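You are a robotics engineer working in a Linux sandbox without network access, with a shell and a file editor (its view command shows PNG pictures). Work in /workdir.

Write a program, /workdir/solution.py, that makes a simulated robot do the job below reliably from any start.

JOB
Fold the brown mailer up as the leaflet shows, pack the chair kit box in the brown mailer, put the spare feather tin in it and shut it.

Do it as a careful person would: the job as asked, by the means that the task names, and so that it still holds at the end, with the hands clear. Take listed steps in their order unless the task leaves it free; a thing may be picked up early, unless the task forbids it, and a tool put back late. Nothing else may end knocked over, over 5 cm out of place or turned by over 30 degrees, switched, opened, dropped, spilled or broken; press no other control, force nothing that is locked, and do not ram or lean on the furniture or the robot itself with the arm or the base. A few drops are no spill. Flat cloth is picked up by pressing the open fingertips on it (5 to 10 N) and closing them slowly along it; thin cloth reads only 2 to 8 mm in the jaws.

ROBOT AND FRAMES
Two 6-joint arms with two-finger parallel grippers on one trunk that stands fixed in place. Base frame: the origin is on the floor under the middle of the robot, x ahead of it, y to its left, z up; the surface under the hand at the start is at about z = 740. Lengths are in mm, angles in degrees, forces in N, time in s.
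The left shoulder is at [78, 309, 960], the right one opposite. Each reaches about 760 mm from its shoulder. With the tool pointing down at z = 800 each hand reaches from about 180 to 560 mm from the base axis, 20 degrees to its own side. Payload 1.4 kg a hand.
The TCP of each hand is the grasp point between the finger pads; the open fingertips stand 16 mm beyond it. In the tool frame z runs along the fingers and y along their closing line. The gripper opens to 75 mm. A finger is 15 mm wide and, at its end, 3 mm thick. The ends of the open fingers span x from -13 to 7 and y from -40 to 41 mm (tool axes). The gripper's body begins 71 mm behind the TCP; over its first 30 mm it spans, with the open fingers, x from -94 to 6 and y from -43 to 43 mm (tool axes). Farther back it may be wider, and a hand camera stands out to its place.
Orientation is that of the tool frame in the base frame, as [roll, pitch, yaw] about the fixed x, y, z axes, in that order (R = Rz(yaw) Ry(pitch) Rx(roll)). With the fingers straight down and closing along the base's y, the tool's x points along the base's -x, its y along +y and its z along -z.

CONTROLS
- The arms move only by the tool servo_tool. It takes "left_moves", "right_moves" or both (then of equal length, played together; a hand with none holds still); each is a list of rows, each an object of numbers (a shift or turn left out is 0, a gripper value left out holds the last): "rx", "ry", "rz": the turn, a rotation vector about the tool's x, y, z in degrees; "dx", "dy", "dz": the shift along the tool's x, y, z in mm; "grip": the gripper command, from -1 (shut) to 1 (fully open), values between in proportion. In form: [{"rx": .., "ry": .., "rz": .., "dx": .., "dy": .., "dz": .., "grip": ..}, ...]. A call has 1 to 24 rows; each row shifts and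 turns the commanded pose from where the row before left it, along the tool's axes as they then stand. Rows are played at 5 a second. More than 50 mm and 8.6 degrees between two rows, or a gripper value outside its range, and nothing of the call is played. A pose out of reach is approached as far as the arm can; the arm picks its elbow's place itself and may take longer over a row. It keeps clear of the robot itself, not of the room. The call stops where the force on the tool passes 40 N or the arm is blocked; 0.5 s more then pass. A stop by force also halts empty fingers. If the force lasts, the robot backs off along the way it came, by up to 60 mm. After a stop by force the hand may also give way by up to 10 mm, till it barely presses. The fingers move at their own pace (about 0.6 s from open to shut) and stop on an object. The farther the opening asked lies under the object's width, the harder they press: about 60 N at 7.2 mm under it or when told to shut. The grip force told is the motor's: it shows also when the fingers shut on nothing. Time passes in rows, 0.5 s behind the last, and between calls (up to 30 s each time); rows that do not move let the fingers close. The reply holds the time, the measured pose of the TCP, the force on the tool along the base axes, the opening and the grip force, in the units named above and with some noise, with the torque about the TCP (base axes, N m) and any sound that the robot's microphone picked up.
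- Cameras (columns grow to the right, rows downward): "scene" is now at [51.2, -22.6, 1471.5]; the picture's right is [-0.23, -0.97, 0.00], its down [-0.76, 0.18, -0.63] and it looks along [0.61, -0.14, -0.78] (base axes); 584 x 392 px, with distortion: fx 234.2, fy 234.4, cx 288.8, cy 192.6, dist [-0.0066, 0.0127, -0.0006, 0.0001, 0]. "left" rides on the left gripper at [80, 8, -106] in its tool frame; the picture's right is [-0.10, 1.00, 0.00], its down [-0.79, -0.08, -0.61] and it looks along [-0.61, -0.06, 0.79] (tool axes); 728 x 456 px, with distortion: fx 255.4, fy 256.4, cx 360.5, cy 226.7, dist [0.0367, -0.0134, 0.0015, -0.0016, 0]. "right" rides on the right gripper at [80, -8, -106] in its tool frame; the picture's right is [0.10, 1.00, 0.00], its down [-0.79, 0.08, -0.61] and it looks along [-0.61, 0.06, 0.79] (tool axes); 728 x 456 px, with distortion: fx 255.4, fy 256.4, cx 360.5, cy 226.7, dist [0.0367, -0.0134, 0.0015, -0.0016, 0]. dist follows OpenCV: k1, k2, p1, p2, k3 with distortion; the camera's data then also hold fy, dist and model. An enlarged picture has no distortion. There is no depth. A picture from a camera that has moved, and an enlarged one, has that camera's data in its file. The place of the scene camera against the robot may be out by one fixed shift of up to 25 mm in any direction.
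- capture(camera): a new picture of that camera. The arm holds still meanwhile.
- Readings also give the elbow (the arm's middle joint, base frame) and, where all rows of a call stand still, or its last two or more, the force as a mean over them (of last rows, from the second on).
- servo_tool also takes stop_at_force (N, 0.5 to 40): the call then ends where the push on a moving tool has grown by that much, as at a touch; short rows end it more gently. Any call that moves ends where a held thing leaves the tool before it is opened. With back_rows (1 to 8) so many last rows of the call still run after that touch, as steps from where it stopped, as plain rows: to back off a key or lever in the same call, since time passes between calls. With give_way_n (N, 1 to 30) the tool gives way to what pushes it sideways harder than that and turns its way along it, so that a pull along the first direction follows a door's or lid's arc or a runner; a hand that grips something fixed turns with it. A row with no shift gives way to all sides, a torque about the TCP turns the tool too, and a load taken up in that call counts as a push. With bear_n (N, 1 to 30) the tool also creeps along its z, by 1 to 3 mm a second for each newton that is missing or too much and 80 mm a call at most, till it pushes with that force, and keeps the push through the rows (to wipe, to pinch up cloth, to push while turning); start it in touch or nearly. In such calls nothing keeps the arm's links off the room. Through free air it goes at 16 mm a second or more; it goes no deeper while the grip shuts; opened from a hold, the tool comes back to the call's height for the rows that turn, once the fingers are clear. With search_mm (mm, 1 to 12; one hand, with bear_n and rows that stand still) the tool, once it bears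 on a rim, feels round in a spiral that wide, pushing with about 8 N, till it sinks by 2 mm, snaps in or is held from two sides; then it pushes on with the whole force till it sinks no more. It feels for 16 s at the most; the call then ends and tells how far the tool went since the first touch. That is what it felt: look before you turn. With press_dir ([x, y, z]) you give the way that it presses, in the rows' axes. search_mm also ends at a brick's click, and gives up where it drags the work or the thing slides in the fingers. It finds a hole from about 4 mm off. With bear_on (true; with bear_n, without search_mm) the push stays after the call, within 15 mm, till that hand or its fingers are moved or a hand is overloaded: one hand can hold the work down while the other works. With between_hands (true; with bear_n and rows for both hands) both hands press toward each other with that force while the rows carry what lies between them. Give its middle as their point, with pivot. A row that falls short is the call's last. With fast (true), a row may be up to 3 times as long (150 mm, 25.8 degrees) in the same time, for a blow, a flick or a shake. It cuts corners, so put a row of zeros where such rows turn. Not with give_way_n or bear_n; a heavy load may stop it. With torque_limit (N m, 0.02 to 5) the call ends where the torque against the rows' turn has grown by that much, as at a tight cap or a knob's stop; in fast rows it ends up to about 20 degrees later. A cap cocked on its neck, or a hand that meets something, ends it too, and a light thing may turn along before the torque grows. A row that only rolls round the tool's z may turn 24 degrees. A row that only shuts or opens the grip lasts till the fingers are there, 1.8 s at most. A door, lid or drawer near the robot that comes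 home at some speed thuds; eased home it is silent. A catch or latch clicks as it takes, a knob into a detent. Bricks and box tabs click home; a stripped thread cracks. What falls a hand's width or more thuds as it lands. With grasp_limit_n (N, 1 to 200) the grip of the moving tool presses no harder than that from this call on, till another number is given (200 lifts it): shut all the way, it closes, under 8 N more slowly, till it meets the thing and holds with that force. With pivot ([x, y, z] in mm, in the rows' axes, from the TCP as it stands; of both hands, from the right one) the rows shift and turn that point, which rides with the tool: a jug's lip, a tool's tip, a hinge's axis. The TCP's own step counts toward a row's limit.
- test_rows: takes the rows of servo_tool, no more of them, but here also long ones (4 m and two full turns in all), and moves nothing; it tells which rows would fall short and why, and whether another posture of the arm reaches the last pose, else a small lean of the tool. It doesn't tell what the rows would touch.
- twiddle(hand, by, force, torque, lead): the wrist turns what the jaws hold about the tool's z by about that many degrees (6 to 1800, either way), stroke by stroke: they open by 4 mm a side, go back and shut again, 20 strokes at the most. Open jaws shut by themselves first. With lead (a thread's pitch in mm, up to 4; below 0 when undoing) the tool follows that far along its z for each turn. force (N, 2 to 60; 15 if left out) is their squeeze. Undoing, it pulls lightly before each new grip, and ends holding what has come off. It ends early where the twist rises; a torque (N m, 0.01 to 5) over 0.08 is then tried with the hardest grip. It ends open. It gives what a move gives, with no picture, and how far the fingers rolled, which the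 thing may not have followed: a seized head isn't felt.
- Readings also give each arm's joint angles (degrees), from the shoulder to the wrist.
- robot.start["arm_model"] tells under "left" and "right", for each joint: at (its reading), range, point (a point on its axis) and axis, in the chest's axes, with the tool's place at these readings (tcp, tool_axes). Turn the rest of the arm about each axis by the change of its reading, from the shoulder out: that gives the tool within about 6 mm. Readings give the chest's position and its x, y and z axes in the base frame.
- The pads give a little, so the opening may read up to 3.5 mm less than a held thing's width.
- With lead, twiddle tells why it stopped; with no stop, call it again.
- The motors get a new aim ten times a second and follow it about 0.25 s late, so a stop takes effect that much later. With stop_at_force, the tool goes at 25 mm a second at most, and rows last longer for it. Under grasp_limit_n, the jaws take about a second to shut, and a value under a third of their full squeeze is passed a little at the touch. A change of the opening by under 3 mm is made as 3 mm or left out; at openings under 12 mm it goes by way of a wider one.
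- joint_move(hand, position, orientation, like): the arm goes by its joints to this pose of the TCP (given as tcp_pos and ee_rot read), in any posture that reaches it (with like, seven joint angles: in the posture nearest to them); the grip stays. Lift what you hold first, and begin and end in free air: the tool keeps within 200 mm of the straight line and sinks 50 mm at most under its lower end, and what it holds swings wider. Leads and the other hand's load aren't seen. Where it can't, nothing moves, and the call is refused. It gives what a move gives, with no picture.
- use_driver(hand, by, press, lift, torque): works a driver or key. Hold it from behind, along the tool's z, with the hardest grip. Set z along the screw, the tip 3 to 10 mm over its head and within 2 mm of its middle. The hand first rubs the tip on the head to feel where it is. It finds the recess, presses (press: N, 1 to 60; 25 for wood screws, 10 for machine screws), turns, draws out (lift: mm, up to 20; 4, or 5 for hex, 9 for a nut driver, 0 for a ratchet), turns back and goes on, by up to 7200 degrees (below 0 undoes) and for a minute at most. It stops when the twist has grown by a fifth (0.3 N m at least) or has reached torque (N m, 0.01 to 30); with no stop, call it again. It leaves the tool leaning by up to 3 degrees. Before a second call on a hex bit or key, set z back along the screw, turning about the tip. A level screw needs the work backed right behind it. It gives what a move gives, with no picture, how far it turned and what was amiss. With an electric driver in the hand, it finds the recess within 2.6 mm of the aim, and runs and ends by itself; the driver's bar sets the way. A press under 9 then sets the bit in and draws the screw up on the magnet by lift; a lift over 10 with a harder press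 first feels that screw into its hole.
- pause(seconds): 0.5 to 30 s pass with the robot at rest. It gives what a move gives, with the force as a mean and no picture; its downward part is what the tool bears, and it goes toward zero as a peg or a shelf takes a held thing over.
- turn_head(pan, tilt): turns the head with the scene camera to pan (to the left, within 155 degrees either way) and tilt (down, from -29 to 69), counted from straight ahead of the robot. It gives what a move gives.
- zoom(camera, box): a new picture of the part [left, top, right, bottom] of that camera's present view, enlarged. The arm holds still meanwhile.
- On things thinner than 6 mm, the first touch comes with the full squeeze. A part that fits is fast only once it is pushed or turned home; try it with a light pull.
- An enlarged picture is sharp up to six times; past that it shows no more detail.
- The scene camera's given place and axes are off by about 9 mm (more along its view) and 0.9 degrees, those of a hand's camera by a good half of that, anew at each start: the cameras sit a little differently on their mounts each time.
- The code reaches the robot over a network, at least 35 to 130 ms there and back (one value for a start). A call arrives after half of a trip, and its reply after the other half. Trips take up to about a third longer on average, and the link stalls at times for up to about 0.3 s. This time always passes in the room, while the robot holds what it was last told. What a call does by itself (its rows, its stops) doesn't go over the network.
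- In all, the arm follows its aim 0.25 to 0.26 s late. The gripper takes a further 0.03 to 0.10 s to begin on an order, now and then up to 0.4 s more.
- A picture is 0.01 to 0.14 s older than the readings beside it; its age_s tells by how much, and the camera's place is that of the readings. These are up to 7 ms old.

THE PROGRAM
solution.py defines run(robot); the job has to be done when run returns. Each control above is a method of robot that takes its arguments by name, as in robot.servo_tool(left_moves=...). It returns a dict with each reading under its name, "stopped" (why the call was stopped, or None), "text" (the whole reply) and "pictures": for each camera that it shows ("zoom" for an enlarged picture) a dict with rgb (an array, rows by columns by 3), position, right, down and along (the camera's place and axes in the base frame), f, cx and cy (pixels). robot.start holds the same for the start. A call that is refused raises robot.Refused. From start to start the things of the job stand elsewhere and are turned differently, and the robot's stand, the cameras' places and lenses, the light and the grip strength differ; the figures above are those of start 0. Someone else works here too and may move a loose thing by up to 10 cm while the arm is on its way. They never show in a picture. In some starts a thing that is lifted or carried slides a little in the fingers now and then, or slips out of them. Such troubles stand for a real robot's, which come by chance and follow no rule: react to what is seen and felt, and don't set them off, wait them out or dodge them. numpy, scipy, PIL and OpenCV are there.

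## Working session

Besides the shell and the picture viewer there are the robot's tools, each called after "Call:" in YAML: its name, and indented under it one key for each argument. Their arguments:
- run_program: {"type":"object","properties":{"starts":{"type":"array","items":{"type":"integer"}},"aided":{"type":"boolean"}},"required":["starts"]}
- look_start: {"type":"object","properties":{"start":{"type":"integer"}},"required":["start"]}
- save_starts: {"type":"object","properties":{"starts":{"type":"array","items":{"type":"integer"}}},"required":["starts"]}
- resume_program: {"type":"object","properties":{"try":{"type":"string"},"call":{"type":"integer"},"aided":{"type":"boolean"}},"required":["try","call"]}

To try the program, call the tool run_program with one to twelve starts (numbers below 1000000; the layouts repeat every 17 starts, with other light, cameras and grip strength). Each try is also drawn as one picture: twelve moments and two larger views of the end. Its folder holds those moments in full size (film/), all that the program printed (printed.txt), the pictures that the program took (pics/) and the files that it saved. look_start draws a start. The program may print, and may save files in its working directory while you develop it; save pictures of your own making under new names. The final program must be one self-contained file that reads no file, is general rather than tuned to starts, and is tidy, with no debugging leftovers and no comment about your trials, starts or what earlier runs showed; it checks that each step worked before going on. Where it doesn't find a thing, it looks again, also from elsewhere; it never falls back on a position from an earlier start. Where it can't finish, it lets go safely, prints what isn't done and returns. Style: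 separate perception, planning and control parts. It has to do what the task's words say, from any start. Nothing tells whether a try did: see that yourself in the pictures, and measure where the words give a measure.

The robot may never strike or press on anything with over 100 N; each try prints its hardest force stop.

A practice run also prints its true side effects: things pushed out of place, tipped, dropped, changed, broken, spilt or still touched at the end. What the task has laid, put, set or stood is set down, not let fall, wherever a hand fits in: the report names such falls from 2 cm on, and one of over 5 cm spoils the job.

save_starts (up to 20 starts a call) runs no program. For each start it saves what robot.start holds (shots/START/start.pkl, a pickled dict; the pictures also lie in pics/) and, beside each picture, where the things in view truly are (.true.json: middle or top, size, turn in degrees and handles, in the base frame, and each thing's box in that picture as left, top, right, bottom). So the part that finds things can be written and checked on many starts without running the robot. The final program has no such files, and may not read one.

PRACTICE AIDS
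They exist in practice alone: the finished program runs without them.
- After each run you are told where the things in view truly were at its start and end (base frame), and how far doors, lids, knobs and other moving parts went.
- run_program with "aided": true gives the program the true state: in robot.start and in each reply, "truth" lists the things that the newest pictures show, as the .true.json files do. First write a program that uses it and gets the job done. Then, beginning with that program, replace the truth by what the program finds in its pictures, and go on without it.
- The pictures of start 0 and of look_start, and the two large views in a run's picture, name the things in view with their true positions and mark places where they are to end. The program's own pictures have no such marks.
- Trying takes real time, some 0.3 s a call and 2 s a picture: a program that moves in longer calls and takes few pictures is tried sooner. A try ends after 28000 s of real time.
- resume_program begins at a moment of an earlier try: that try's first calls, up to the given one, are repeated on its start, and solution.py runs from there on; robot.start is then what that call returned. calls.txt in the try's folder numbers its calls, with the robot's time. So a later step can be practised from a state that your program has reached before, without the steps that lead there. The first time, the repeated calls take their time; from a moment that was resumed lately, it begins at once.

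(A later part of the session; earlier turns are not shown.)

```bash
cd /workdir; cat src/c_keys.py
```

```text
# ======================================================================================
# Planning: the strokes of the hands, in the frame of the thing they work on
# ======================================================================================

NO_FORCE = np.zeros(3)
# A key pose of the fingertips. Its point lies between them, or on one of them (finger +1 or -1). They are to push
# with force there; grip is the opening asked for, if not their width; card holds the hinge angles at that moment.
Key = namedtuple('Key', 'p R width force finger grip card', defaults=(0, NO_FORCE, 0, None, {}))


def eased(key):
    return key._replace(force=NO_FORCE)


def shifted(key, shift):
    return key._replace(p=key.p + shift, force=NO_FORCE)


def drawn_back(key, distance):
    return shifted(key, -distance * key.R[:, 2])


def tipped(key, R, pivot, shift):
    return key._replace(p=pivot + R @ (key.p - pivot) + shift, R=R @ key.R, force=NO_FORCE)


def opened(key, width):
    return key._replace(width=width, grip=None, force=NO_FORCE)


def placed(key, spot):
    """A key of the mailer's frame in the world."""
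    place = on_table(spot)
    return Key(*chain(place, key[:2]), key.width, place[1] @ key.force, key.finger, key.grip, key.card)


def asked_opening(key):
    return key.width if key.grip is None else key.grip


def spread(keys, step, degrees):
    """The keys with as many between them as it takes to keep each step, and each change of the opening, small."""
    out = keys[:1]
    for a, b in zip(keys, keys[1:]):
        n = max(steps_needed(a, b, step, degrees), int(abs(asked_opening(b) - asked_opening(a)) / 4))
        for t in np.arange(1, n + 1) / n:
            width, force, grip = (x + (y - x) * t for x, y in ((a.width, b.width), (a.force, b.force), (asked_opening(a), asked_opening(b))))
            out.append(Key(*between(a, b, t), width, force, b.finger, grip))
    return out


def push(angles, name, u, v, R, force=0):
    """The shut fingertips against the outer face of a panel, at the point (u, v) of the blank."""
    p, inward = on_panel(angles, name, u, v)
    tips = 2.5 * abs(R[:, 1] @ inward) + 5.5 * abs(R[:, 0] @ inward)
    return Key(p - inward * (CARD / 2 + tips), R, 0, force * inward, card=angles)


def touch_down(key):
    """From above into touch; only then the force is built up."""
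    return [shifted(key, 8 * Z), shifted(key, -4 * Z), key]


DRAG_KEYS = [Key(vec(u, 0, CARD), tool(azimuth, 0), 75, -8 * Z) for u in (0, 85, 165) for azimuth in (0, 45, -45)]


# ---------------------------------------------------------------- the front wall

# Ways to pinch the front wall: the hand, where along the wall, its sideways tilt and the side that its camera is on.
Stance = namedtuple('Stance', 'hand v tilt roll')
STANCES = [Stance(hand, v, tilt, roll) for hand in SIDE for v in (-60, -35, 35, 60) for tilt in (0, 10, -10, 20) for roll in (0, 180)]
CREASE, LEAN = -51.5, 34


def pinch(stance, u, lean, width, force, grip=None):
    """One finger stands on the base at u and the hand leans inward about it; the other is outside the front wall."""
    R = tool(-90 * SIDE[stance.hand], stance.tilt, stance.roll)
    lowest_corner = 5.5 * abs(sind(stance.tilt))
    return Key(vec(u, stance.v, CARD + lowest_corner), rot(Y, lean) @ R, width, -force * Z, np.sign(R[0, 1]), grip)


def crack_stand(stance):
    return pinch(stance, CREASE + 2, -2, 70, 22)


def crack_keys(stance, width, lean):
    """With the wall pinched from its crease to its edge, rolling the hand lifts it off the table."""
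    return [pinch(stance, CREASE - WALL + width + 1, a, width, 22, 0) for a in np.linspace(0, lean, int(lean / 8) + 1)[1:]]


def fold_keys(stance, angle):
    """The stand and the stroke that carry the front wall further from this angle, right over if it is high enough."""
    foot = min(42, 70 - WALL * cosd(angle))
    rise = np.degrees(np.arcsin(min(1, (WALL * sind(angle) + foot * sind(LEAN)) / WALL)))
    steps = [(0, angle + 3), (LEAN, LEAN + min(rise, 75))] + ([(LEAN, LEAN + 90), (LEAN, LEAN + 110)] if rise > 48 else [])
    stroke = []
    for lean, wall in steps:
        width = foot * cosd(lean) + WALL * cosd(wall - lean) + 1.5 if wall - lean <= 90 else foot * sind(wall) / sind(wall - lean)
        stroke.append(pinch(stance, CREASE + foot, lean, width, 20, max(0, width - 12))._replace(card={'front': wall}))
    return pinch(stance, CREASE + foot, 0, min(75, foot + WALL * cosd(angle) + 12), 20), stroke


# ---------------------------------------------------------------- holds on the mailer

class Clamp(namedtuple('Clamp', 'hand wall along tilt roll')):
    """A grip on the front wall, or on the finished side wall that is on the hand's own side."""

    @property
    def key(self):
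        s = SIDE[self.hand]
        if self.wall == 'front':
            return Key(vec(CREASE, s * self.along, 32), tool(-90 * s, self.tilt, self.roll), CARD, grip=0)
        return Key(vec(self.along, 100 * s, 32), tool(0, self.tilt), 9, grip=0)


def front_clamp(hand, along=62, tilt=26, roll=0):
    return Clamp(hand, 'front', along, tilt, roll)


def side_clamp(hand, tilt=20):
    return Clamp(hand, 'side', -6, tilt, 0)


FRONT_CLAMPS = [front_clamp(hand, v, tilt, roll) for tilt in (26, 5) for roll in (0, 180) for hand in SIDE for v in (62, -45)]


def pinned(key):
    """A clamp that also presses the mailer on the table."""
    return key._replace(p=key.p - 2 * Z, force=-6 * Z)


def clamp_entry(clamp, angles):
    """The open fingers over the wall, which may still lean outward, and astride it."""
    if clamp.wall == 'side':
        return drawn_back(opened(clamp.key, 40), 65), opened(clamp.key, 40)
    lean = 0 if is_locked(angles, -1) else np.clip(WALL * cosd(angles.get('front', 0) - 10), 0, 40)
    astride = shifted(opened(clamp.key, min(72, 30 + 1.3 * lean)), -0.45 * lean * X)
    return shifted(astride, 55 * Z), astride


# ---------------------------------------------------------------- the back wall

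LIFT_CLAMP = front_clamp('left', 45, 20)
LIFTED = tipped(LIFT_CLAMP.key, rot(X, -17) @ rot(Y, -12), vec(CREASE, 45, 0), vec(-3, 0, 70))
BASE_HOLD = Key(vec(-12, 20, CARD + 1), tool(-90, 22), 50, -20 * Z, card={'back': 74})
FLAP_HOLD = Key(vec(0, 158, CARD), tool(-90, 24, -90), 0, -22 * Z)
# Wall angle, distance from the crease, v, length of finger beyond that point, azimuth, tilt, force.
ROD = [(14, 190, -87, 45, 64, 68, 1), (30, 190, -87, 45, 66, 74, 1.4), (50, 190, -87, 45, 68, 76, 1.4),
       (65, 190, -87, 45, 68, 74, 1.4), (80, 188, -87, 45, 70, 70, 1.4), (95, 185, -87, 45, 72, 64, 1.4),
       (108, 180, -85, 35, 80, 56, 1.5), (117, 160, -65, 5, 88, 50, 1.5), (121, 110, -58, 0, 88, 44, 1.5),
       (124, 58, -55, 0, 88, 40, 2)]


def rod_key(angle, distance, v, beyond, azimuth, tilt, force):
    """The shut fingers lie like a rod behind the lid, which is the lever for the back wall."""
    R = tool(azimuth, tilt, 90)
    key = push({'back': angle}, 'back', -CREASE + distance, v, R, force)
    inward = vec(-sind(angle), 0, cosd(angle))
    return key._replace(p=key.p + beyond * (R[:, 2] - 0.25 * abs(R[:, 1] @ inward) * inward))


def rod_at(angle):
    return eased(rod_key(*[np.interp(angle, [row[0] for row in ROD], column) for column in zip(*ROD)]))


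def rod_entry():
    """Level along the table, under the lid's right edge."""
    key = eased(rod_key(*ROD[0]))
    key, ahead = key._replace(p=key.p * [1, 1, 0] + 16 * Z), rot(Z, ROD[0][4]) @ X
    return [shifted(key, 30 * Z - 125 * ahead), shifted(key, -70 * ahead), key]


def overbend_keys(rows=((140, 60, 4), (154, 62, 6), (166, 62, 8), (172, 62, 11))):
    """Card springs back by two fifths of its bend, so the wall is pressed almost flat."""
    return [push({'back': angle}, 'back', -CREASE + distance, -55, tool(88, 36, 90), force) for angle, distance, force in rows]


def upright_keys(angle):
    """Pushes a back wall that was knocked outward upright again."""
    return [push({'back': a}, 'back', 101.5, -88, tool(110, 40, 130), force) for a, force in ((angle - 18, 0), (angle, 2), (98, 2))]


# ---------------------------------------------------------------- the ears and the side walls

# Ear angle, height on the wall, azimuth, tilt, roll (as for the right side), force. The first angle counts from the ear's own.
EARS = {
    ('front ear', -1): [(-22, 28, 70, 41, 180), (10, 28, 66, 42, 178), (40, 26, 68, 41, 178), (70, 24, 74, 40, 180),
                        (100, 22, 82, 39, 185), (125, 20, 85, 38, 185), (152, 20, 87, 37, 185)],
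    ('back ear', -1): [(-22, 18, 120, 32, 114), (10, 18, 112, 36, 108), (40, 18, 94, 48, 93), (70, 18, 87, 56, 90),
                       (100, 18, 82, 62, 90), (125, 18, 67, 64, 92), (150, 18, 57, 66, 89)],
    ('front ear', 1): [(-22, 34, 16, 26, -80), (10, 34, 49, 34, -59), (40, 34, 72, 44, -51), (70, 34, 89, 55, -47),
                       (100, 34, 101, 61, -45), (125, 36, 108, 64, -45), (148, 38, 115, 65, -41)],
    ('back ear', 1): [(-22, 24, 110, 53, 104), (10, 24, 110, 53, 104), (40, 24, 98, 55, 102), (70, 24, 87, 59, 99),
                      (100, 24, 81, 62, 96), (125, 26, 73, 63, 99), (148, 28, 64, 63, 103)]}


def ear_keys(name, angles):
    s, end, keys = name[1], 1 if name[0] == 'back ear' else -1, []
    for (angle, height, azimuth, tilt, roll), force in zip(EARS[name], (0, 4.5, 4, 3, 2.5, 2, 2)):
        angle += 0 if keys else angles.get(name, 0)
        if not keys or angle > angles.get(name, 0):
            keys.append(push({**angles, name: angle}, name, end * (height - CREASE), s * 135, tool(-s * azimuth, tilt, -s * roll), force))
    return keys


def side_tool(s, lean, tilt):
    return rot(X, -s * lean) @ tool(0, tilt)


def flap_lift(clamp, s):
    """The holding hand tips the mailer so that the side flap leaves the table."""
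    if clamp.wall == 'front':
        return tipped(clamp.key, rot(X, 5 * s), vec(0, -230 * s, 0), 3 * Z)
    return tipped(clamp.key, rot(X, 4 * s), vec(0, -104 * s, 0), 8 * Z)


def flap_entry(s):
    return [Key(vec(-8, s * v, z), side_tool(s, 58, 12)) for v, z in ((262, 24), (256, 9), (221, 9))]


def roll_keys(s):
    """The inner finger carries the side flap up and over the ears; then the outer one backs the outer wall."""
    keys = []
    for outer, bend, along, lean, width, force, u, tilt in (
            (6, 4, 46, 58, 0, 1.5, -8, 12), (22, 8, 46, 62, 0, 1.5, -8, 10), (45, 10, 42, 66, 0, 1.5, -8, 10),
            (66, 10, 32, 66, 0, 1.5, -10, 15), (88, 12, 22, 64, 10, 3, -12, 22), (90, 40, 20, 54, 30, 4, -14, 28),
            (90, 70, 19, 44, 44, 4, -15, 30), (90, 100, 19, 34, 46, 4, -15, 30), (89, 122, 26, 22, None, 2, -15, 31),
            (89, 145, 34, 10, None, 0, -14, 32)):
        top = min(90, max(bend / 2, bend - 8))
        angles, R = {('outer', s): outer, ('top', s): top, ('inner', s): bend - top}, side_tool(s, lean, tilt)
        (p, inward), across, grip = on_panel(angles, ('inner', s), u, s * (175.2 + along), 0), -s * R[:, 1], None
        if width is None:
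            wall, normal = on_panel(angles, ('outer', s), u, s * 120, 0)
            width = (p - wall) @ normal / (across @ normal)
            grip = width + 2 - (bend - 95) / 6
        keys.append(Key(p - across * width / 2 - inward * 2.5 * max(0, across @ inward), R, width, force * inward, grip=grip))
    return keys


def lock_keys(s, roll=22):
    """Down beside the inner wall, press its tab over the base, and roll inward till the tab drops into its slot."""
    R = side_tool(s, 0, 36)
    reach = [Key(vec(-6, s * 90, 30), side_tool(s, 5, 34), 31), Key(vec(2, s * 88, 14), side_tool(s, 2, 36), 37)]
    press = [Key(vec(2, s * (105 - width / 2), 15), R, width) for width in (34, 9)]
    rolled = []
    for angle in np.linspace(2, roll, 6):
        width = 9.4 + 52 * sind(angle)
        key = Key(vec(3, s * (104.7 - width / 2), 15), R, width, grip=width - 8)
        rolled.append(tipped(key, rot(X, s * angle), vec(0, s * 104.8, 66.6), 0))
    return reach + press, rolled, Key(vec(-3, s * 98, 30), R, 40)


# ---------------------------------------------------------------- the lid and the goods

TRAY = {**locked_side(1), **locked_side(-1)}
GRIP_FORCE = {'kit': 20, 'tin': 15}
SLOTS = {'kit': vec(0, -25, CARD), 'tin': vec(0, 54, CARD)}
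RELEASE = 55


def tuck_key(angles):
    """The jaws on both faces of the tuck flap, coming over its free edge from the left."""
    p, R = panel_poses(angles)['tuck']
    z = -Y * sind(40) - R[:, 0] * cosd(40)
    x = np.cross(R[:, 2], z)
    x = x * np.sign(x[1])
    return Key(p + R @ [242.3, 50, CARD / 2], np.c_[x, np.cross(z, x), z], CARD, grip=0, card=angles)


def tuck_keys(rows=((-15, 20), (-30, 45), (-45, 75), (-55, 100), (-60, 120), (-62, 135))):
    return [tuck_key({**TRAY, 'lid': lid, 'tuck': tuck}) for lid, tuck in rows]


def wing_keys(s, angles):
    """The lid gives way while the wing is pushed round, so the stroke leads it."""
    name, keys = ('wing', s), []
    for angle, out, lead, force in ((-34, 45, 0, 0), (10, 43, 9, 3), (52, 42, 10, 3.3), (84, 43, 4, 3), (110, 43, -3, 3),
                                    (140, 42, -10, 3), (167, 42, -15, 3)):
        angle += 0 if keys else angles.get(name, 0)
        if not keys or angle > angles.get(name, 0) - 8:
            keys.append(push({**angles, 'lid': angles['lid'] + lead, name: angle}, name, 170.5, s * (92.3 + out), tool(-s * 50, 66), force))
    return keys


def shut_keys(angles):
    """The open fingers fork over the crease between lid and tuck flap: one lowers the lid, the other steers the flap in."""
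    def point(lid, tuck, along, clear=0):
        return on_panel({**TRAY, 'back': 89, 'lid': lid, 'tuck': tuck}, 'tuck' if along > 0 else 'lid', 216.3 + along, 0, -clear)[0]

    def fork(lid, tuck, middle, y, width, force):
        z = np.cross(Y, y) * cosd(34) - Y * sind(34)
        return Key(middle, np.c_[np.cross(y, z), y, z], width, -force * Z, card={'lid': lid, 'tuck': tuck})

    def one(lid, tuck, along, slope, width, force, clear=1.5):
        y = vec(cosd(slope), 0, sind(slope))
        return fork(lid, tuck, point(lid, tuck, along, clear) + y * np.sign(along) * width / 2, y, width, force)

    def both(lid, tuck, back, force):
        a, b = point(lid, tuck, -back), point(lid, tuck, 35)
        key = fork(lid, tuck, (a + b) / 2, (a - b) / norm(a - b), norm(a - b) - 1, force)
        return key._replace(p=key.p - 1.5 * key.R[:, 2])
    lid, tuck = angles['lid'], angles['tuck']
    return [one(lid, tuck, 35, -8, 52, 2, 5.5), one(lid + 8, 92, 35, -8, 50, 2), one(max(0, lid + 10), 104, 35, -8, 44, 2),
            both(max(15, lid + 12), 106, 20, 3), both(30, 108, 24, 3), both(45, 112, 26, 3.5), both(56, 115, 26, 3.5),
            both(62, 115, 26, 3.5), both(67, 114, 26, 3.5), one(70, 110, -26, 26, 56, 5), one(76, 100, -26, 22, 75, 5),
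            one(84, 100, -26, 15, 75, 7), one(92, 100, -26, 10, 75, 7), one(92, 100, -26, 10, 75, 14)]


def slot_for(name, packed):
    """The goods lie in a row that has to leave room for the lid's wings at both ends."""
    return SLOTS[name] + (packed['kit'][1] - SLOTS['kit'][1]) * Y if name == 'tin' else SLOTS[name]


def packing_ways(slot, inside):
    """Low round the left wing, over the left wall, and down in front of the tuck flap's edge."""
    down = [slot + 25 * Z, slot - 2 * Z]
    over = [*np.linspace((-16, 140, 92), slot + (-16, 0, 89), 3), slot + (-10, 0, 55)]
    entries = (((10, 200), (8, 190)), ((-10, 200), (-10, 190)), ((55, 240), (8, 195)), ((40, 275), (-10, 215)))
    return [np.array(down)] if inside else [np.array([(*a, 30), (*b, 35), (b[0] - 6, 175, 92), *over, *down]) for a, b in entries]


def grasp_key(point, azimuth, tilt, lean=0):
    """The jaws round a good whose underside's middle is at the point; the kit box lies along the azimuth."""
    return Key(point + (6 + lean / 2) * Z, rot(Y, lean) @ tool(azimuth, tilt), KIT_SIZE[1], grip=0)


# ---------------------------------------------------------------- the stages of the job

# What a stage needs room for: the keys of the working hand, those that the other hand holds the mailer with, and
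# the mailer's shape; and the spot on the table that suits both arms best where nothing is in the way.
Stage = namedtuple('Stage', 'hand keys holds shape best clamp', defaults=(None, None))
WORK_SPOT = vec(372, -135, 2)


def front_wall_stage(stance):
    stand, stroke = fold_keys(stance, 45)
    return Stage(stance.hand, [crack_stand(stance), crack_keys(stance, 62, LEAN)[-1], stand, *stroke[1:3],
                               shifted(opened(stroke[2], 75), 40 * Z)], [], {})


def lay_out_stages():
    shape, stages = {'front': 90, 'back': 88}, {}
    rod = [rod_key(*row) for row in ROD]
    stages['back'] = Stage('right', rod_entry() + rod + overbend_keys() + [drawn_back(rod_at(72), 90)],
                           [LIFTED, BASE_HOLD, FLAP_HOLD], {'front': 75}, vec(342, -140, 0), LIFT_CLAMP)

    def held(name, clamp, keys, best, holds=()):
        stages[name] = Stage(OTHER[clamp.hand], keys, [*holds, pinned(clamp.key)], shape, best, clamp)
    for s, clamp in ((-1, front_clamp('left')), (1, side_clamp('right', 34))):
        for name in (('front ear', s), ('back ear', s)):
            stroke = ear_keys(name, {**shape, ('back ear', s): -29})
            held(name, clamp, [drawn_back(stroke[0], 30)] + stroke, WORK_SPOT)
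        reach, rolled, off = lock_keys(s)
        held(('inner', s), clamp, flap_entry(s) + roll_keys(s) + reach + [rolled[-1], drawn_back(off, 70)]
             + (upright_keys(80) if s < 0 else []), WORK_SPOT, [flap_lift(clamp, s)])
        shape = {**shape, **locked_side(s)}
    held('tuck', side_clamp('right', 34), [drawn_back(tuck_key(TRAY), 60)] + tuck_keys(), WORK_SPOT)
    shape = {**shape, 'lid': -24, 'tuck': 70}
    stages['pack'] = Stage('left', [grasp_key(slot + z * Z, -90, 15) for slot in SLOTS.values() for z in (0, 60)], [], shape, vec(360, -84, 17))
    for s, clamp in ((1, side_clamp('right')), (-1, front_clamp('left', 50))):
        stroke = wing_keys(s, shape)
        held(('wing', s), clamp, [shifted(stroke[0], s * 38 * Y)] + stroke, vec(352, -68, 17))
    shape = {**shape, ('wing', 1): 100, ('wing', -1): 100}
    stroke = shut_keys(shape)
    stages['lid'] = Stage('left', [shifted(stroke[0], 35 * Z)] + stroke, [], shape, vec(342, -54, 17))
    return stages


STAGES = lay_out_stages()
```

```bash
cd /workdir; cat src/c_plan.py; cat src/b_zeyes.py
```

```text
# ======================================================================================
# Planning: where the work fits, and the ways through free air
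# ======================================================================================

AMPLE = 10
SIGHTINGS = 12
NEAR_BODY = 270
RADII = {'kit': norm(KIT_SIZE[:2]) / 2, 'tin': TIN_SIZE[0] / 2}
PARKED = {hand: solve(hand, (vec(215, 520 * s, 1000), tool(55 * s, 0))) for hand, s in SIDE.items()}


class Room:
    """The table and the things on and around it that the hands and the mailer must keep off."""

    def __init__(self, table, leaflet):
        self.table, self.leaflet, self.goods = table, leaflet, {}

    def gap(self, points, goods=()):
        """Distance from the leaflet with its stand, the wall behind the table, the clutter to its right, and these goods."""
        x, y, z = np.moveaxis(apply(inverse(on_table(self.leaflet)), points), -1, 0)
        beyond = np.stack([z * sind(30) - x * cosd(30), x - 215, np.abs(y) - 212, z - 260], -1)
        gaps = [norm(np.maximum(beyond, 0)) + np.minimum(beyond.max(-1), 0), self.table[0] + TABLE_SIZE[0] - points[..., 0],
                np.maximum(points[..., 1] - self.table[1] + 70, z - 15)]
        return np.min(gaps + [self.good_gap(name, points) for name in goods], 0)

    def good_gap(self, name, points):
        half = SIZES[name] / 2
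        return box_gap(apply(inverse(on_table(self.goods[name])), points) - Z * half[2], half)

    def inside(self, points):
        """How far points lie inside the table's edges."""
        return -box_gap(points[..., :2] - self.table - TABLE_SIZE / 2, TABLE_SIZE / 2)


def joint_aim(calibration, key, place=WORLD):
    """The joint readings at a key, and the aim beyond them at which the soft arm gives the key's force."""
    p, R = chain(place, key[:2])
    contact = TIP + Y * key.finger * (key.width / 2 + 1)
    q = calibration.joints_for((p - R @ contact, R))
    return q, pressing(calibration.hand, q, contact, turn(place[1], key.force))


def least(checks, count, floor=-12):
    """The least of several margins for each of count cases; hopeless cases are not examined further."""
    margin = np.full(count, float(AMPLE))
    for check in checks[::3] + checks[1::3] + checks[2::3]:
        alive = np.flatnonzero(margin > floor)
        if len(alive):
            margin[alive] = np.minimum(margin[alive], check(alive))
    return margin


class Planner:
    """Judges places and ways by their margin: the least of the gaps (mm) and of the joints' reserves (degrees)."""

    def __init__(self, calibrations, room):
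        self.calibrations, self.room = calibrations, room

    def key_margin(self, hand, key, shape, spots, goods=(), beside=None):
        """The margin of one key with the mailer at each spot, while the other hand is at the key beside."""
        place, calibration = on_table(spots), self.calibrations[hand]
        q, aim = joint_aim(calibration, key, place)
        points, radii = arm_shape(hand, calibration.posture(q), key.width)
        arm = points[:, -ARM_BALLS:]
        card = card_gap(stacked(panel_poses({**shape, **key.card})), apply(inverse(place), arm).reshape(-1, 3))
        margins = [joint_margin(q), joint_margin(aim) + 2, trunk_gap(hand, aim, key.width) - 4,
                   (self.room.gap(points, goods) - radii).min(-1) - 12,
                   (np.minimum(card.reshape(len(spots), -1), arm[..., 2] - TABLE_Z) - radii[-ARM_BALLS:]).min(-1) + 2]
        if key.force[2] < -7 and key.p[2] < 10:
            margins.append(self.room.inside(chain(place, key[:2])[0]) - 6)
        if beside:
            other = self.calibrations[OTHER[hand]]
            others, sizes = arm_shape(OTHER[hand], other.posture(joint_aim(other, beside, place)[0]), beside.width)
            margins += [(norm(a[:, -ARM_BALLS:, None] - b[:, None, ::2]) - radii[-ARM_BALLS:, None] - sizes[::2]).min((1, 2)) - 15
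                        for a, b in ((points, others), (others, points))]
        return np.min(margins, 0)

    def card_margin(self, shape, spots, goods=()):
        place = on_table(spots)
        return np.minimum(self.room.gap(apply(place, card_points(shape)), goods).min(-1) - 8, self.room.inside(place[0]) - 25)

    def margin(self, stage, spots, goods=()):
        spots = np.atleast_2d(spots)
        work = [(OTHER[stage.hand], key, None) for key in stage.holds]
        work += [(stage.hand, key, stage.holds[-1] if stage.holds and i % 3 == 1 else None) for i, key in enumerate(stage.keys)]
        return least([lambda i: self.card_margin(stage.shape, spots[i], goods)]
                     + [lambda i, job=job: self.key_margin(*job[:2], stage.shape, spots[i], goods, job[2]) for job in work], len(spots))

    def best_spot(self, stage):
        def merit(spots):
            return self.margin(stage, spots) - apart(spots, stage.best) / 45
        best = stage.best
        if self.margin(stage, best)[0] < AMPLE - 2:
            for spots in (mesh(range(-70, 71, 14), range(-270, 141, 22), range(-21, 29, 7)), mesh(range(-9, 10, 3), range(-15, 16, 5), range(-4, 5, 2))):
                best = best + spots[merit(best + spots).argmax()]
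        return best

    def will_do(self, stage, now, best, lenience):
        """Whether the mailer is nearly as well off where it is as at the best spot."""
        here, there = self.margin(stage, [now, best])
        return apart(now, stage.best) < apart(best, stage.best) + 28 + 6 * lenience and here > min(there, 8) - 3 - 2 * lenience

    def in_the_way(self, margin):
        """The goods that spoil a margin, which is given as a function of the goods that count."""
        return [name for name in self.room.goods if margin([name])[0] < min(margin([])[0], 3)]

    def parking_places(self, name):
        """Free places for a good beside all that the left hand sweeps through in the stages."""
        calibration, radius = self.calibrations['left'], RADII[name]
        q = np.array([joint_aim(calibration, key, on_table(stage.best))[0] for stage in STAGES.values() if stage.hand == 'left' for key in stage.keys])
        swept, radii = arm_shape('left', calibration.posture(q), 0)
        points = mesh(np.arange(NEAR_BODY - 35 + radius, 500, 20), range(200, 400, 20), [TABLE_Z])
        beside = np.maximum(norm(swept[..., :2] - points[:, None, None, :2]) - radius, 0)
        gap = (np.hypot(beside, np.maximum(swept[..., 2] - TABLE_Z - SIZES[name][2], 0)) - radii).min((1, 2))
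        others = self.room.gap(points + 10 * Z, [other for other in self.room.goods if other != name])
        points = points[(gap > 17) & (others > radius + 25) & (self.room.inside(points) > 40)]
        if not len(points):
            raise Trouble(f'there is no free place for the {name}')
        return points[np.argsort(np.abs(points[:, 0] - NEAR_BODY - 45))[:16]]

    def drag(self, shape, start, end):
        """The hand and the key that can best slide the flat blank between two spots."""
        return max(product(SIDE, DRAG_KEYS), key=lambda way: self.leg_margin(way[0], [way[1]], shape, start, end)[0])

    def front_wall_place(self, now):
        """A stance for the front wall, and where the flat blank has to be dragged for it."""
        for spots in (now[None], now + mesh(range(-140, 141, 14), range(-140, 141, 20), [0])):
            best = -np.inf, None, None, None
            for stance in STANCES if len(spots) == 1 else [s for s in STANCES if abs(s.v) > 50]:
                margin = self.margin(front_wall_stage(stance), spots)
                merit = margin - apart(spots, now) / 40 - abs(stance.tilt) / 8
                if merit.max() > best[0]:
                    best = merit.max(), stance, spots[merit.argmax()], margin[merit.argmax()]
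            if best[3] > 4:
                break
        return best[1:3]

    def leg_margin(self, hand, keys, shape, starts, ends, goods=()):
        """The margin of moving the mailer straight between spots with a hand at these keys."""
        starts, ends = np.broadcast_arrays(np.atleast_2d(starts), ends)
        allowance = np.maximum(6 - self.card_margin(shape, starts, goods), 0)
        checks = []
        for t in np.linspace(0, 1, 7):
            spots = starts + (ends - starts) * t
            checks.append(lambda i, spots=spots, t=t: self.card_margin(shape, spots[i], goods) + allowance[i] * (1 - t) + 2)
            checks += [lambda i, spots=spots, key=key: self.key_margin(hand, key, shape, spots[i], goods) for key in keys]
        return least(checks, len(starts), -4)

    def carries(self, clamps, shape, start, goal):
        """One or two legs (clamp, end spot) that take the mailer to the goal; the clamps come in order of preference."""
        def rate(starts, ends):
            margins = np.array([np.minimum(self.leg_margin(c.hand, [c.key, clamp_entry(c, shape)[0]], shape, starts, ends), 5)
                                - i / 20 for i, c in enumerate(clamps)])
            return margins.max(0), margins.argmax(0)
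        (margin,), (choice,) = rate(start, goal)
        if margin > 1:
            return [(clamps[choice], goal)]
        vias = (start + goal) / 2 + mesh(range(-60, 61, 30), range(-100, 101, 40), np.array([-0.5, -0.25, 0, 0.25, 0.5]) * (goal - start)[2])
        (first, a), (second, b) = rate(start, vias), rate(vias, goal)
        i = np.argmax(np.minimum(first, second) - (apart(vias, start) + apart(vias, goal)) / 200)
        if max(margin, min(first[i], second[i])) < -3:
            raise Trouble('no way was found to move the mailer')
        return [(clamps[a[i]], vias[i]), (clamps[b[i]], goal)] if min(first[i], second[i]) > margin else [(clamps[choice], goal)]

    def viewpoints(self, hand, mount, spot, random):
        """Widely differing joint angles from which a hand's camera sees the flat blank, in an order with short ways."""
        n = 8000
        R = rot(Z, random.uniform(-180, 180, n)) @ rot(Y, 180 - random.uniform(0, 68, n)) @ rot(Z, random.uniform(-180, 180, n))
        along = turn(R, mount[1][:, 2])
        target = apply(on_table(spot + (WORK_SPOT - spot) * [0.5, 0.5, 0]), random.uniform([-10, -90, 0], [120, 90, 0], (n, 3)))
        p = target - along * random.uniform(230, 390, (n, 1)) - R @ mount[0]
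        q = self.calibrations[hand].joints_for((p, R))
        q = q[(along[:, 2] < -0.6) & (joint_margin(q) > 10) & (q[:, 2] < 150) & (p[:, 0] > 240) & (p[:, 2] < 1000)]
        points, radii = arm_shape(hand, self.calibrations[hand].posture(q), 75)
        clear = (np.minimum(self.room.gap(points) - 60, points[..., 2] - TABLE_Z - 85) - radii).min(-1)
        q = q[(clear > 0) & (trunk_gap(hand, q, 75) > 20) & ((points[..., 1] * SIDE[hand] - radii).min(-1) > -420)]
        if len(q) < 2 * SIGHTINGS:
            raise Trouble(f'the {hand} hand cannot look at the blank')
        chosen = [PARKED[hand]]
        for _ in range(SIGHTINGS + 6):
            chosen.append(q[norm((q[:, None] - chosen) * [1.5, 1.5, 1.5, 1, 1, 0.6]).min(1).argmax()])
        for i in range(1, SIGHTINGS):
            chosen[i:SIGHTINGS + 1] = sorted(chosen[i:SIGHTINGS + 1], key=lambda q: np.abs(q - chosen[i - 1]).max())
        return chosen[1:]


class Space:
    """Free air as it is at one moment for one hand, between the room, the mailer and the other arm."""

    def __init__(self, planner, hand, spot, angles, other_arm, goods):
        self.hand, self.calibration, self.room, self.goods = hand, planner.calibrations[hand], planner.room, goods
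        self.doubt = 0 if self.calibration.fitted else 35
        self.to_mailer, self.card, rim = inverse(on_table(spot)), stacked(panel_poses(angles)), card_points(angles)
        self.extent = rim.min(0) - 70, rim.max(0) + 70
        points, radii = other_arm
        self.other_hand, self.other_balls = cKDTree(points[radii == 0]), (points[radii > 0], radii[radii > 0])

    def clearance(self, q, width):
        points, radii = arm_shape(self.hand, self.calibration.posture(q), width, True)
        local = apply(self.to_mailer, points)
        gaps = np.minimum(self.room.gap(points) - 10, local[..., 2])
        near = ((local > self.extent[0]) & (local < self.extent[1])).all(-1)
        gaps[near] = np.minimum(gaps[near], card_gap(self.card, local[near]))
        for name in self.goods:
            gaps = np.minimum(gaps, self.room.good_gap(name, points))
        some = (radii > 0) | (np.arange(len(radii)) % 4 == 0)
        other = np.minimum(self.other_hand.query(points[:, some], distance_upper_bound=110)[0],
                           (norm(points[:, some, None] - self.other_balls[0]) - self.other_balls[1]).min(-1))
        return np.min([(gaps - radii).min(-1) - self.doubt, (other - radii[some]).min(-1) - 18, trunk_gap(self.hand, q, width) + 4], 0)

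    def route(self, start, goal, width, random, need=16):
        """Joint angles to pass, in straight lines, from start to goal."""
        ends = np.array([start, goal])
        at_ends = self.clearance(ends, width)

        def free(a, b):
            samples = random.permutation(np.linspace(a, b, int(np.abs(a - b).max() / 2.5) + 3)[1:-1])
            for q in np.split(samples, [4, 14]):
                needs = np.minimum((at_ends - 2 + 0.3 * np.abs(q[:, None] - ends).max(-1)).min(-1), need)
                if len(q) and (self.clearance(q, width) < needs).any():
                    return False
            return True
        if free(start, goal):
            return [goal]
        p, R = forward(self.hand, ends)[:2]
        vias = [q for lift in (60 * Z, -70 * R[:, :, 2], 140 * Z) for q in solve(self.hand, (p + lift, R))]
        vias += [start + (goal - start) * random.random() + random.normal(size=6) * (5 + i / 14) for i in range(600)]
        reached = [], []
        for via in vias:
            via = np.clip(via, JOINT_RANGE[:, 0] + 3, JOINT_RANGE[:, 1] - 3)
            if self.clearance(via[None], width)[0] < need:
                continue
            links = [free(end, via) for end in ends]
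            if all(links):
                return [via, goal]
            for side in np.flatnonzero(links):
                reached[side].append(via)
                for partner in sorted(reached[1 - side], key=lambda q: norm(q - via))[:5]:
                    if free(via, partner):
                        return ([partner, via] if side else [via, partner]) + [goal]
        raise Trouble(f'no free way was found for the {self.hand} hand')

    def carry(self, name, start, yaw, opening, rise, ends):
        """The keys (in the world) that come down by rise, grasp a good and take it, low, along the best of these ends.

        An end is a list of points for the good and its azimuth at them, or None where any will do.
        Near the robot's body the hand may lean away from it.
        """
        options, turns = [], range(0, 360, 180 if name == 'kit' else 30)
        for points, final in ends:
            low = np.linspace(start + 30 * Z, points[0], 8)
            low[1:-1, 0] = np.maximum(low[1:-1, 0], NEAR_BODY + np.interp(low[1:-1, 1], [100, 200], [-55, 35]))
            way, shares = [start, *low, *points[1:]], np.r_[0, np.linspace(0, 1, 8), np.ones(len(points) - 1)]
            for tilt, turned, lean in product((15, 0, 28), turns, (0, 7) if start[0] < NEAR_BODY + 50 else (0,)):
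                azimuth = turned + (yaw if name == 'kit' else final or 0)
                for spin in (0, 40, -40) if final is None else wrap(final - azimuth) + np.array([0, 360, -360]):
                    keys = [grasp_key(point, azimuth + spin * t, tilt, lean * (1 - t)) for point, t in zip(way, shares)]
                    cost = abs(spin) / 60 + norm(np.diff(way, axis=0)).sum() / 150 + (tilt > 20) * 2 + lean / 2
                    options.append(([shifted(keys[0], rise)] + keys, cost))
        poses = [np.array([[key[i] for key in keys] for keys, cost in options]) for i in (0, 1)]
        q = self.calibration.joints_for((poses[0] - poses[1] @ TIP, poses[1]))
        costs = np.array([cost for keys, cost in options]) + norm(np.maximum(16 - joint_margin(q), 0))
        best = np.inf, None
        for i in np.argsort(costs)[:120]:
            if costs[i] < best[0] and min(joint_margin(q[i]).min(), trunk_gap('left', q[i], opening).min()) > 3:
                gaps = np.r_[self.clearance(q[i, :2], opening), self.clearance(q[i, 2:], RELEASE)] + 10 * (poses[0][i, :, 2] < TABLE_Z + 20)
                gaps = np.r_[gaps, self.clearance((q[i, 2:-2] + q[i, 3:-1]) / 2, RELEASE)]
                if gaps.min() > 2:
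                    best = min(best, (costs[i] + norm(np.maximum(16 - gaps, 0)), i))
        if best[1] is None:
            raise NoWay(f'no way was found to carry the {name}')
        return options[best[1]][0]


class Eyes:
    """Takes the pictures and keeps what they tell about the room, the goods and the mailer.

    The world frame is set by the blank as the scene camera first sees it; the hands are calibrated against it.
    """

    def __init__(self, robot, rig):
        self.robot, self.rig = robot, rig
        self.mounts = {hand: chain(inverse(rig.pose(hand)), camera_pose(robot.start['pictures'][hand])) for hand in SIDE}
        self.fix, self.wide, self.room = WORLD, None, None
        self.spot, self.angles, self.packed = None, {}, {}

    def scene_view(self, reply):
        picture, = reply['pictures'].values()
        return View(picture, chain(self.fix, camera_pose(picture))).balance(TABLE_MIDDLE)

    def overview(self):
        self.wide = self.scene_view(self.robot.capture(camera='scene'))
        return self.wide

    def close_up(self, points):
        pixels, size = self.wide.project(points.reshape(-1, 3)), vec(*self.wide.light.shape[::-1])
        half = size / 2 * np.clip((np.ptp(pixels, axis=0) / size).max() + 0.05, 0.3, 1)
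        middle = np.clip((pixels.min(0) + pixels.max(0)) / 2, half, size - half)
        return self.scene_view(self.robot.zoom(camera='scene', box=np.r_[middle - half, middle + half].tolist()))

    def hand_view(self, hand):
        """A hand camera's picture, and the joint readings that go with it."""
        picture = self.robot.capture(camera=hand)['pictures'][hand]
        q = solve(hand, chain(camera_pose(picture), inverse(self.mounts[hand])))
        return View(picture, self.rig.calibrations[hand].camera(q, self.mounts[hand])), q

    def survey(self, pan, tilt):
        """Finds the blank, corrects the scene camera's pose by it, and finds the rest of the room."""
        self.robot.turn_head(pan=pan, tilt=tilt)
        self.fix = WORLD
        spot, fit = spot_blank(self.overview())
        if fit < 0.3:
            raise Trouble('the blank was not found')
        view = self.close_up(apply(on_table(spot), card_points({})))
        seen = camera_from_blank(view, spot)[0]
        yaw = rvec(view.pose[1] @ seen[1].T)[2]
        gauge = (view.pose[0] - rot(Z, yaw) @ seen[0]) * [1, 1, 0], rot(Z, yaw)
        self.spot = vec(*chain(gauge, on_table(spot))[0][:2], spot[2] + yaw)
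        self.fix = chain(chain(gauge, seen), inverse(view.pose))
        self.wide.pose = chain(self.fix, self.wide.pose)
        leaflet, fit = spot_leaflet(self.wide)
        if fit < 1.2:
            raise Trouble('the leaflet was not found')
        self.room = Room(spot_table(self.wide, self.spot, leaflet), leaflet)
        if self.look_at_goods(SIZES):
            raise Trouble('the kit box or the tin was not found')

    def sighting(self, hand):
        """Where the flat blank shows a hand's camera to be."""
        view, q = self.hand_view(hand)
        found, fit = spot_blank(view.balance(TABLE_MIDDLE), self.spot)
        if fit < 0.2:
            raise Trouble('the blank is not in view')
        view.pose = chain(chain(on_table(self.spot), inverse(on_table(found))), view.pose)
        return Sighting(q, self.mounts[hand], *camera_from_blank(view, self.spot))

    def look(self, loose=None, guesses=({},), reach=12):
        """Follows the mailer and its loose hinges, beginning with each guess at what has changed."""
        evidence = partial(Evidence, hiding=self.rig.in_sight(), table_corner=self.room.table)
        shapes = [{**self.angles, **guess} for guess in guesses]
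        loose = {**{name: slack for name, slack in springy(shapes[0], 8).items() if name in ('back', 'lid')}, **(loose or {})}
        for search in (None, (110, 20), (280, 60)):
            spot = track_mailer(evidence(self.overview()), self.spot, shapes[0], {}, search).spot if search else self.spot
            picture = evidence(self.close_up(apply(on_table(spot), np.vstack([card_points(shape) for shape in shapes]))))
            best = max((track_mailer(picture, spot, shape, loose, (reach, 2 + reach / 6)) for shape in shapes), key=lambda track: track.score)
            if best.fit > 0.3:
                self.spot, self.angles = best.spot, best.angles
                return
        raise Trouble('the mailer does not look as expected')

    def in_mailer(self, spot):
        return (spot - self.spot) @ rot(Z, self.spot[2])

    def look_at_goods(self, names):
        """Finds these goods, on the table or in the mailer; gives the names of those that are not to be seen."""
        room, missing = self.room, []
        area = room.table + [0, 400], room.table + TABLE_SIZE
        view = self.close_up(mesh(*zip(*area), [TABLE_Z]))

        def behind_leaflet(points):
            x, y, _ = np.moveaxis(apply(inverse(on_table(room.leaflet)), points), -1, 0)
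            return (x > 0) & (y > -220 - 0.3 * x)
        for name in names:
            spot, fit = spot_good(view, name, area, ignore=behind_leaflet)
            u, v, _ = self.in_mailer(spot)
            if fit < 0.35:
                missing.append(name)
            elif is_locked(self.angles, 1) and abs(u) < 45 and abs(v) < 90:
                self.packed[name] = self.in_mailer(spot_good(view, name, (spot[:2] - 5, spot[:2] + 5), CARD)[0])
                del room.goods[name]
            else:
                room.goods[name] = spot
        return missing

    def good_place(self, name):
        """The middle of a good's underside and the good's turn, in the world."""
        if name in self.packed:
            return apply(on_table(self.spot), vec(*self.packed[name][:2], CARD))[0], self.spot[2] + self.packed[name][2]
        return on_table(self.room.goods[name])[0], self.room.goods[name][2]

    def good_near(self, view, name, point, reach):
        """The spot of a good whose underside should be at that point, or None."""
        spot, fit = spot_good(view, name, (point[:2] - reach, point[:2] + reach), point[2] - TABLE_Z)
        return spot if fit > 0.17 else None
```

```bash
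cd /workdir; cat work/ed.py; cat work/sweep.sh; cat work/mock.py | head -150; grep -n "^def \|^class " src/a_model.py src/b_see.py; grep -n -A12 "^def springy\|^def is_locked\|^def locked_side" src/*.py
```

```text
def sub(f,a,b,n=1):
    f='/workdir/src/'+f;s=open(f).read();assert s.count(a)>=1,('missing',a[:60]);assert n==0 or s.count(a)==1,('many',a[:60]);open(f,'w').write(s.replace(a,b))
#!/bin/bash
cd /workdir/work; export OMP_NUM_THREADS=1 OPENBLAS_NUM_THREADS=1
timeout 560 python mock.py $1 > m_a.txt 2>&1 &
timeout 560 python mock.py $2 > m_b.txt 2>&1; wait; cat m_a.txt m_b.txt | sed -E 's/T C\[ 372 -135 2\]/W/g; s/ 10 11 T C\[355 -90 31\] 12 13 T C\[352 -68 17\] 14 T 15/ ../; s/ 0 1 2 2 2 2 3//; s/ 5 T C\[ 361 -131 -3\] 6 7/ 567/' | cut -c1-300
import pickle,sys,time,traceback
exec(open('/workdir/work/final_copy.py').read())
np.set_printoptions(precision=0,suppress=True,linewidth=180)
exec(open('/workdir/work/lay.py').read())
class Ref(Exception): pass
class Mock:
    Refused=Ref
    def __init__(s,start):
        s.start=start;s.pose={h:(vec(*start[h+'_tcp_pos']),Rotation.from_euler('xyz',start[h+'_ee_rot'],degrees=True).as_matrix()) for h in SIDE};s.w={h:75 for h in SIDE};s.t=0;s.n=0
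    def reply(s):
        r=dict(text='',stopped=None);s.n+=1
        for h in SIDE: r[h+'_tcp_pos']=s.pose[h][0];r[h+'_ee_rot']=Rotation.from_matrix(s.pose[h][1]).as_euler('xyz',degrees=True);r[h+'_width']=s.w[h]
        return r
    def pause(s,seconds): s.t+=seconds;return s.reply()
    def servo_tool(s,**k):
        for h in SIDE:
            for r in k.get(h+'_moves',[]):
                d,rv=vec(r['dx'],r['dy'],r['dz']),vec(r['rx'],r['ry'],r['rz'])
                assert norm(d)<=50 and norm(rv)<=8.6,(norm(d),norm(rv))
                p,R=s.pose[h];s.pose[h]=p+R@d,R@from_rvec(rv);s.w[h]=(r['grip']+1)*37.5;s.t+=.2
                q=solve(h,s.pose[h]);m=joint_margin(q);g=trunk_gap(h,q,s.w[h])
                if any(f.name=='transfer' for f in traceback.extract_stack()) and h=='left':
                    e=JOB.eyes;pts,rad=arm_shape(h,JOB.rig.calibrations[h].posture(q),max(s.w[h],45),True);loc=apply(inverse(on_table(e.spot)),pts)
                    c=(card_gap(stacked(panel_poses(e.angles)),loc)-rad)[loc[:,2]>12].min()+9*(s.pose[h][0][2]<775)
                    if c<BAD.get('card',(6,))[0]: BAD['card']=(round(c),chain(inverse(on_table(e.spot)),s.pose[h])[0].round())
                if m<0 or g<-3:
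                    fr=[f.name for f in traceback.extract_stack() if f.name not in('play','move','grip','move_hold','travel','go','go_to','servo_tool')][-1]
                    BAD[fr,h]=np.minimum(BAD.get((fr,h),[99,99]),[m,g])
        s.t+=.6;return s.reply()
_grip=Rig.grip
def grip(s,hand,openings,**k):
    w=_grip(s,hand,openings,**k);who=traceback.extract_stack()[-2].name
    if openings[-1]==0: return {'crack_front_wall':62,'take':3,'fold_tuck':3,'pick_up':44.5}.get(who,w)
    return w
Rig.grip=grip
REST={'front':None}
def look(s,loose=None,guesses=({},),reach=12):
    s.angles={**s.angles,**guesses[0]};s.robot.t+=1
    who=traceback.extract_stack()[-2].name
    if who=='fold_back_wall': s.angles.update(back=93,front=60)
Eyes.look=look
def goods(s,names):
    for n in names:
        spot=s.room.goods[n];u,v,_=s.in_mailer(spot)
        if is_locked(s.angles,1) and abs(u)<45 and abs(v)<90: s.packed[n]=s.in_mailer(spot);del s.room.goods[n]
    return []
Eyes.look_at_goods=goods
Eyes.hand_view=lambda s,h:(None,None)
Eyes.good_near=lambda s,v,n,p,r: vec(*p[:2],s.good_place(n)[1])
def calibrate(s,h):
    for q in s.planner.viewpoints(h,s.eyes.mounts[h],s.eyes.spot,s.random)[:SIGHTINGS]: s.go(h,q,75)
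    s.park(h);s.rig.calibrations[h]=Calibration(h,Calibration.USUAL+0)
Hands.calibrate=calibrate
for _n in ('take','carry','set_aside'):
    def _wrap(f,n):
        def g(s,*a):
            r=f(s,*a);OUT.append({'take':'T','carry':'C%s'%(np.array(a[0]).round() if n=='carry' else ''),'set_aside':'ASIDE-%s%s'%(a[0],[v[:2] for v in s.eyes.room.goods.values()] if n=='set_aside' else '')}[n]);return r
        return g
    setattr(Hands,_n,_wrap(getattr(Hands,_n),_n))
def go(i,tweak=None):
    global BAD,OUT,JOB
    BAD={};OUT=[];L=LAY[i];r=Mock(pickle.load(open('/workdir/shots/%d/start.pkl'%i,'rb')));JOB=job=Job(r);t0=time.time()
    for h in SIDE: job.rig.stow(h)
    e=job.eyes;e.spot=np.array(L['spot'] if 'spot' in L else L['blank'],float);e.room=planner(i).room;job.hands=Hands(job.rig,e)
    if tweak: tweak(job)
    titles=[s.title for s in job.steps()]
    def attempt(st):
        OUT.append(str(titles.index(st.title)));job.tries[st.title]+=1;st.action()
    job.attempt=attempt
    try: job.work()
    except Trouble as t: OUT.append('TROUBLE %s %s'%(t,[f.name for f in traceback.extract_tb(t.__traceback__)][3:]))
    print(i,re.sub(r'\.(?=[ \]])','',re.sub(' +',' ',' '.join(OUT))),'| todo',len(job.todo()),'t=%.0f n=%d cpu %.0f'%(r.t,r.n,time.time()-t0),BAD or '',flush=True)
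if __name__=='__main__':
    for i in map(int,sys.argv[1:]): go(i)
src/a_model.py:31:class Trouble(Exception):
src/a_model.py:35:class NoWay(Trouble):
src/a_model.py:39:def vec(*a):
src/a_model.py:43:def sind(a):
src/a_model.py:47:def cosd(a):
src/a_model.py:51:def norm(v):
src/a_model.py:55:def wrap(a, period=360):
src/a_model.py:59:def rot(axis, deg):
src/a_model.py:66:def from_rvec(v):
src/a_model.py:70:def rvec(R):
src/a_model.py:74:def turn(R, v):
src/a_model.py:78:def tr(R):
src/a_model.py:82:def chain(a, b):
src/a_model.py:86:def inverse(a):
src/a_model.py:90:def apply(pose, points):
src/a_model.py:94:def on_table(spot):
src/a_model.py:100:def apart(a, b):
src/a_model.py:105:def mesh(*axes):
src/a_model.py:109:def between(a, b, t):
src/a_model.py:113:def steps_needed(a, b, step, degrees):
src/a_model.py:117:def box_gap(points, half):
src/a_model.py:123:def tool(azimuth, tilt, roll=0):
src/a_model.py:140:def shoulder(hand):
src/a_model.py:144:def forward(hand, q):
src/a_model.py:161:def solve(hand, pose):
src/a_model.py:180:def joint_margin(q):
src/a_model.py:184:def levers(posture, point):
src/a_model.py:189:def gravity_torque(posture):
src/a_model.py:198:def pressing(hand, q, contact, force):
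src/a_model.py:204:class Calibration:
src/a_model.py:236:def skin(corners, step):
src/a_model.py:258:def link_balls(hand, posture):
src/a_model.py:269:def arm_shape(hand, posture, width, fine=False):
src/a_model.py:277:def trunk_gap(hand, q, width):
src/a_model.py:294:def mirrored(half):
src/a_model.py:298:def cut_panels():
src/a_model.py:322:def outline_distances(outline):
src/a_model.py:340:def locked_side(s):
src/a_model.py:345:def is_locked(angles, s):
src/a_model.py:349:def springy(angles, reach):
src/a_model.py:359:def panel_poses(angles):
src/a_model.py:369:def on_panel(angles, name, u, v, depth=1.5):
src/a_model.py:375:def stacked(poses):
src/a_model.py:379:def beside_outline(local):
src/a_model.py:386:def card_gap(stack, points):
src/a_model.py:392:def edge_samples(outline, step, shortest=0):
src/a_model.py:412:def card_points(angles):
src/b_see.py:6:def camera_pose(picture):
src/b_see.py:11:class View:
src/b_see.py:53:def sample(layer, pixels):
src/b_see.py:61:def grid(xs, ys, z):
src/b_see.py:68:def best_match(plan, xs, ys, pattern, yaws):
src/b_see.py:86:def blank_pattern():
src/b_see.py:97:def spot_blank(view, near=None):
src/b_see.py:108:def card_edges(view, pixels, across, reach):
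src/b_see.py:123:def nudged(pose, change):
src/b_see.py:127:def camera_from_blank(view, spot):
src/b_see.py:154:def fit_calibration(hand, sightings):
src/b_see.py:176:def leaflet_pattern():
src/b_see.py:188:def spot_leaflet(view):
src/b_see.py:199:def spot_table(view, blank, leaflet):
src/b_see.py:217:def spot_good(view, name, area, floor=0.0, ignore=None):
src/b_see.py:240:def card_samples():
src/b_see.py:257:class Evidence:
src/b_see.py:329:def track_mailer(picture, spot, angles, loose, slack):
src/a_model.py:340:def locked_side(s):
src/a_model.py-341-    """The hinge angles that a finished side wall holds fast."""
src/a_model.py-342-    return {'front': 90, 'back': 90, ('front ear', s): 90, ('back ear', s): 90, ('outer', s): 90, ('top', s): 82, ('inner', s): 97}
src/a_model.py-343-
src/a_model.py-344-
src/a_model.py:345:def is_locked(angles, s):
src/a_model.py-346-    return angles.get(('outer', s), 0) > 82 and angles.get(('top', s), 0) + angles.get(('inner', s), 0) > 160
src/a_model.py-347-
src/a_model.py-348-
src/a_model.py:349:def springy(angles, reach):
src/a_model.py-350-    """The hinges that a touch may have moved, each with this reach."""
src/a_model.py-351-    if angles.get('back', 0) < 3:
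src/a_model.py-352-        return {'front': reach}
src/a_model.py-353-    open_sides = [s for s in (1, -1) if not is_locked(angles, s)]
src/a_model.py-354-    names = [('wing', 1), ('wing', -1), *product(('front ear', 'back ear'), open_sides)] + ['front', 'back'] * (len(open_sides) == 2)
src/a_model.py-355-    creased = angles.get('tuck', 0) > 10 or abs(angles.get('lid', 0)) > 8
src/a_model.py-356-    return {'back': 2.5, **dict.fromkeys(names, reach), **dict.fromkeys(('lid', 'tuck'), reach if creased else reach / 5)}
src/a_model.py-357-
src/a_model.py-358-
src/a_model.py-359-def panel_poses(angles):
src/a_model.py-360-    """Where each panel is in the mailer's frame, given the hinge angles (0 if not given)."""
src/a_model.py-361-    poses = {'base': (np.zeros(3), np.eye(3))}
```

```bash
cd /workdir; grep -h -o "[^\"]*can't take[^\"]*" runs/106*/calls.txt | head -5; grep -h ">>" runs/106*/dev.txt | cut -c1-260 | head -40; ls runs | tail -8
```

```text
 >> 91 stopped in row 14 (right hand): the force on the tool passed its limit at 40 N (the readings are from after the stop); the commanded pose is now the measured one
 >> 99 stopped in row 15 (right hand): the force on the tool passed its limit at 40 N (the readings are from after the stop); the commanded pose is now the measured one
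 >> 230 heard: click
 >> 271 heard: click
 >> 95 right hand out of reach, approached as far as the arm can: row 1 (row 1: the arm can't take that pose from this posture; short by 0.0 mm and 5.0 degrees)
 >> 109 right hand out of reach, approached as far as the arm can: row 1 (row 1: the arm can't take that pose from this posture; short by 0.0 mm and 4.0 degrees)
 >> 278 stopped in row 14 (right hand): the held thing left the tool; the commanded pose is now the measured one
 >> 279 stopped in row 2 (right hand): the held thing left the tool; the commanded pose is now the measured one
 >> 82 stopped in row 2 (right hand): the force on the tool passed its limit at 40 N (the readings are from after the stop); the commanded pose is now the measured one
 >> 98 stopped in row 5 (right hand): the force on the tool passed its limit at 40 N (the readings are from after the stop); the commanded pose is now the measured one
 >> 214 right hand out of reach, approached as far as the arm can: row 8 (row 8: the arm would meet the robot's body; short by 3.0 mm and 0.0 degrees)
 >> 215 right hand out of reach, approached as far as the arm can: row 6 (row 6: the arm would meet the robot's body; short by 13.0 mm and 0.0 degrees)
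 >> 99 right hand out of reach, approached as far as the arm can: row 1 (row 1: the arm can't take that pose from this posture; short by 0.0 mm and 3.0 degrees)
 >> 235 stopped in row 15 (right hand): the held thing left the tool; the commanded pose is now the measured one
 >> 239 heard: click
 >> 240 right hand out of reach, approached as far as the arm can: row 8 (row 8: the arm would meet the robot's body; short by 12.0 mm and 0.0 degrees)
 >> 241 right hand out of reach, approached as far as the arm can: row 6 (row 6: the arm would meet the robot's body; short by 15.0 mm and 0.0 degrees)
103_start20
103_start28
104_start17
105_start17
106_start37
106_start45
106_start47
106_start49
```

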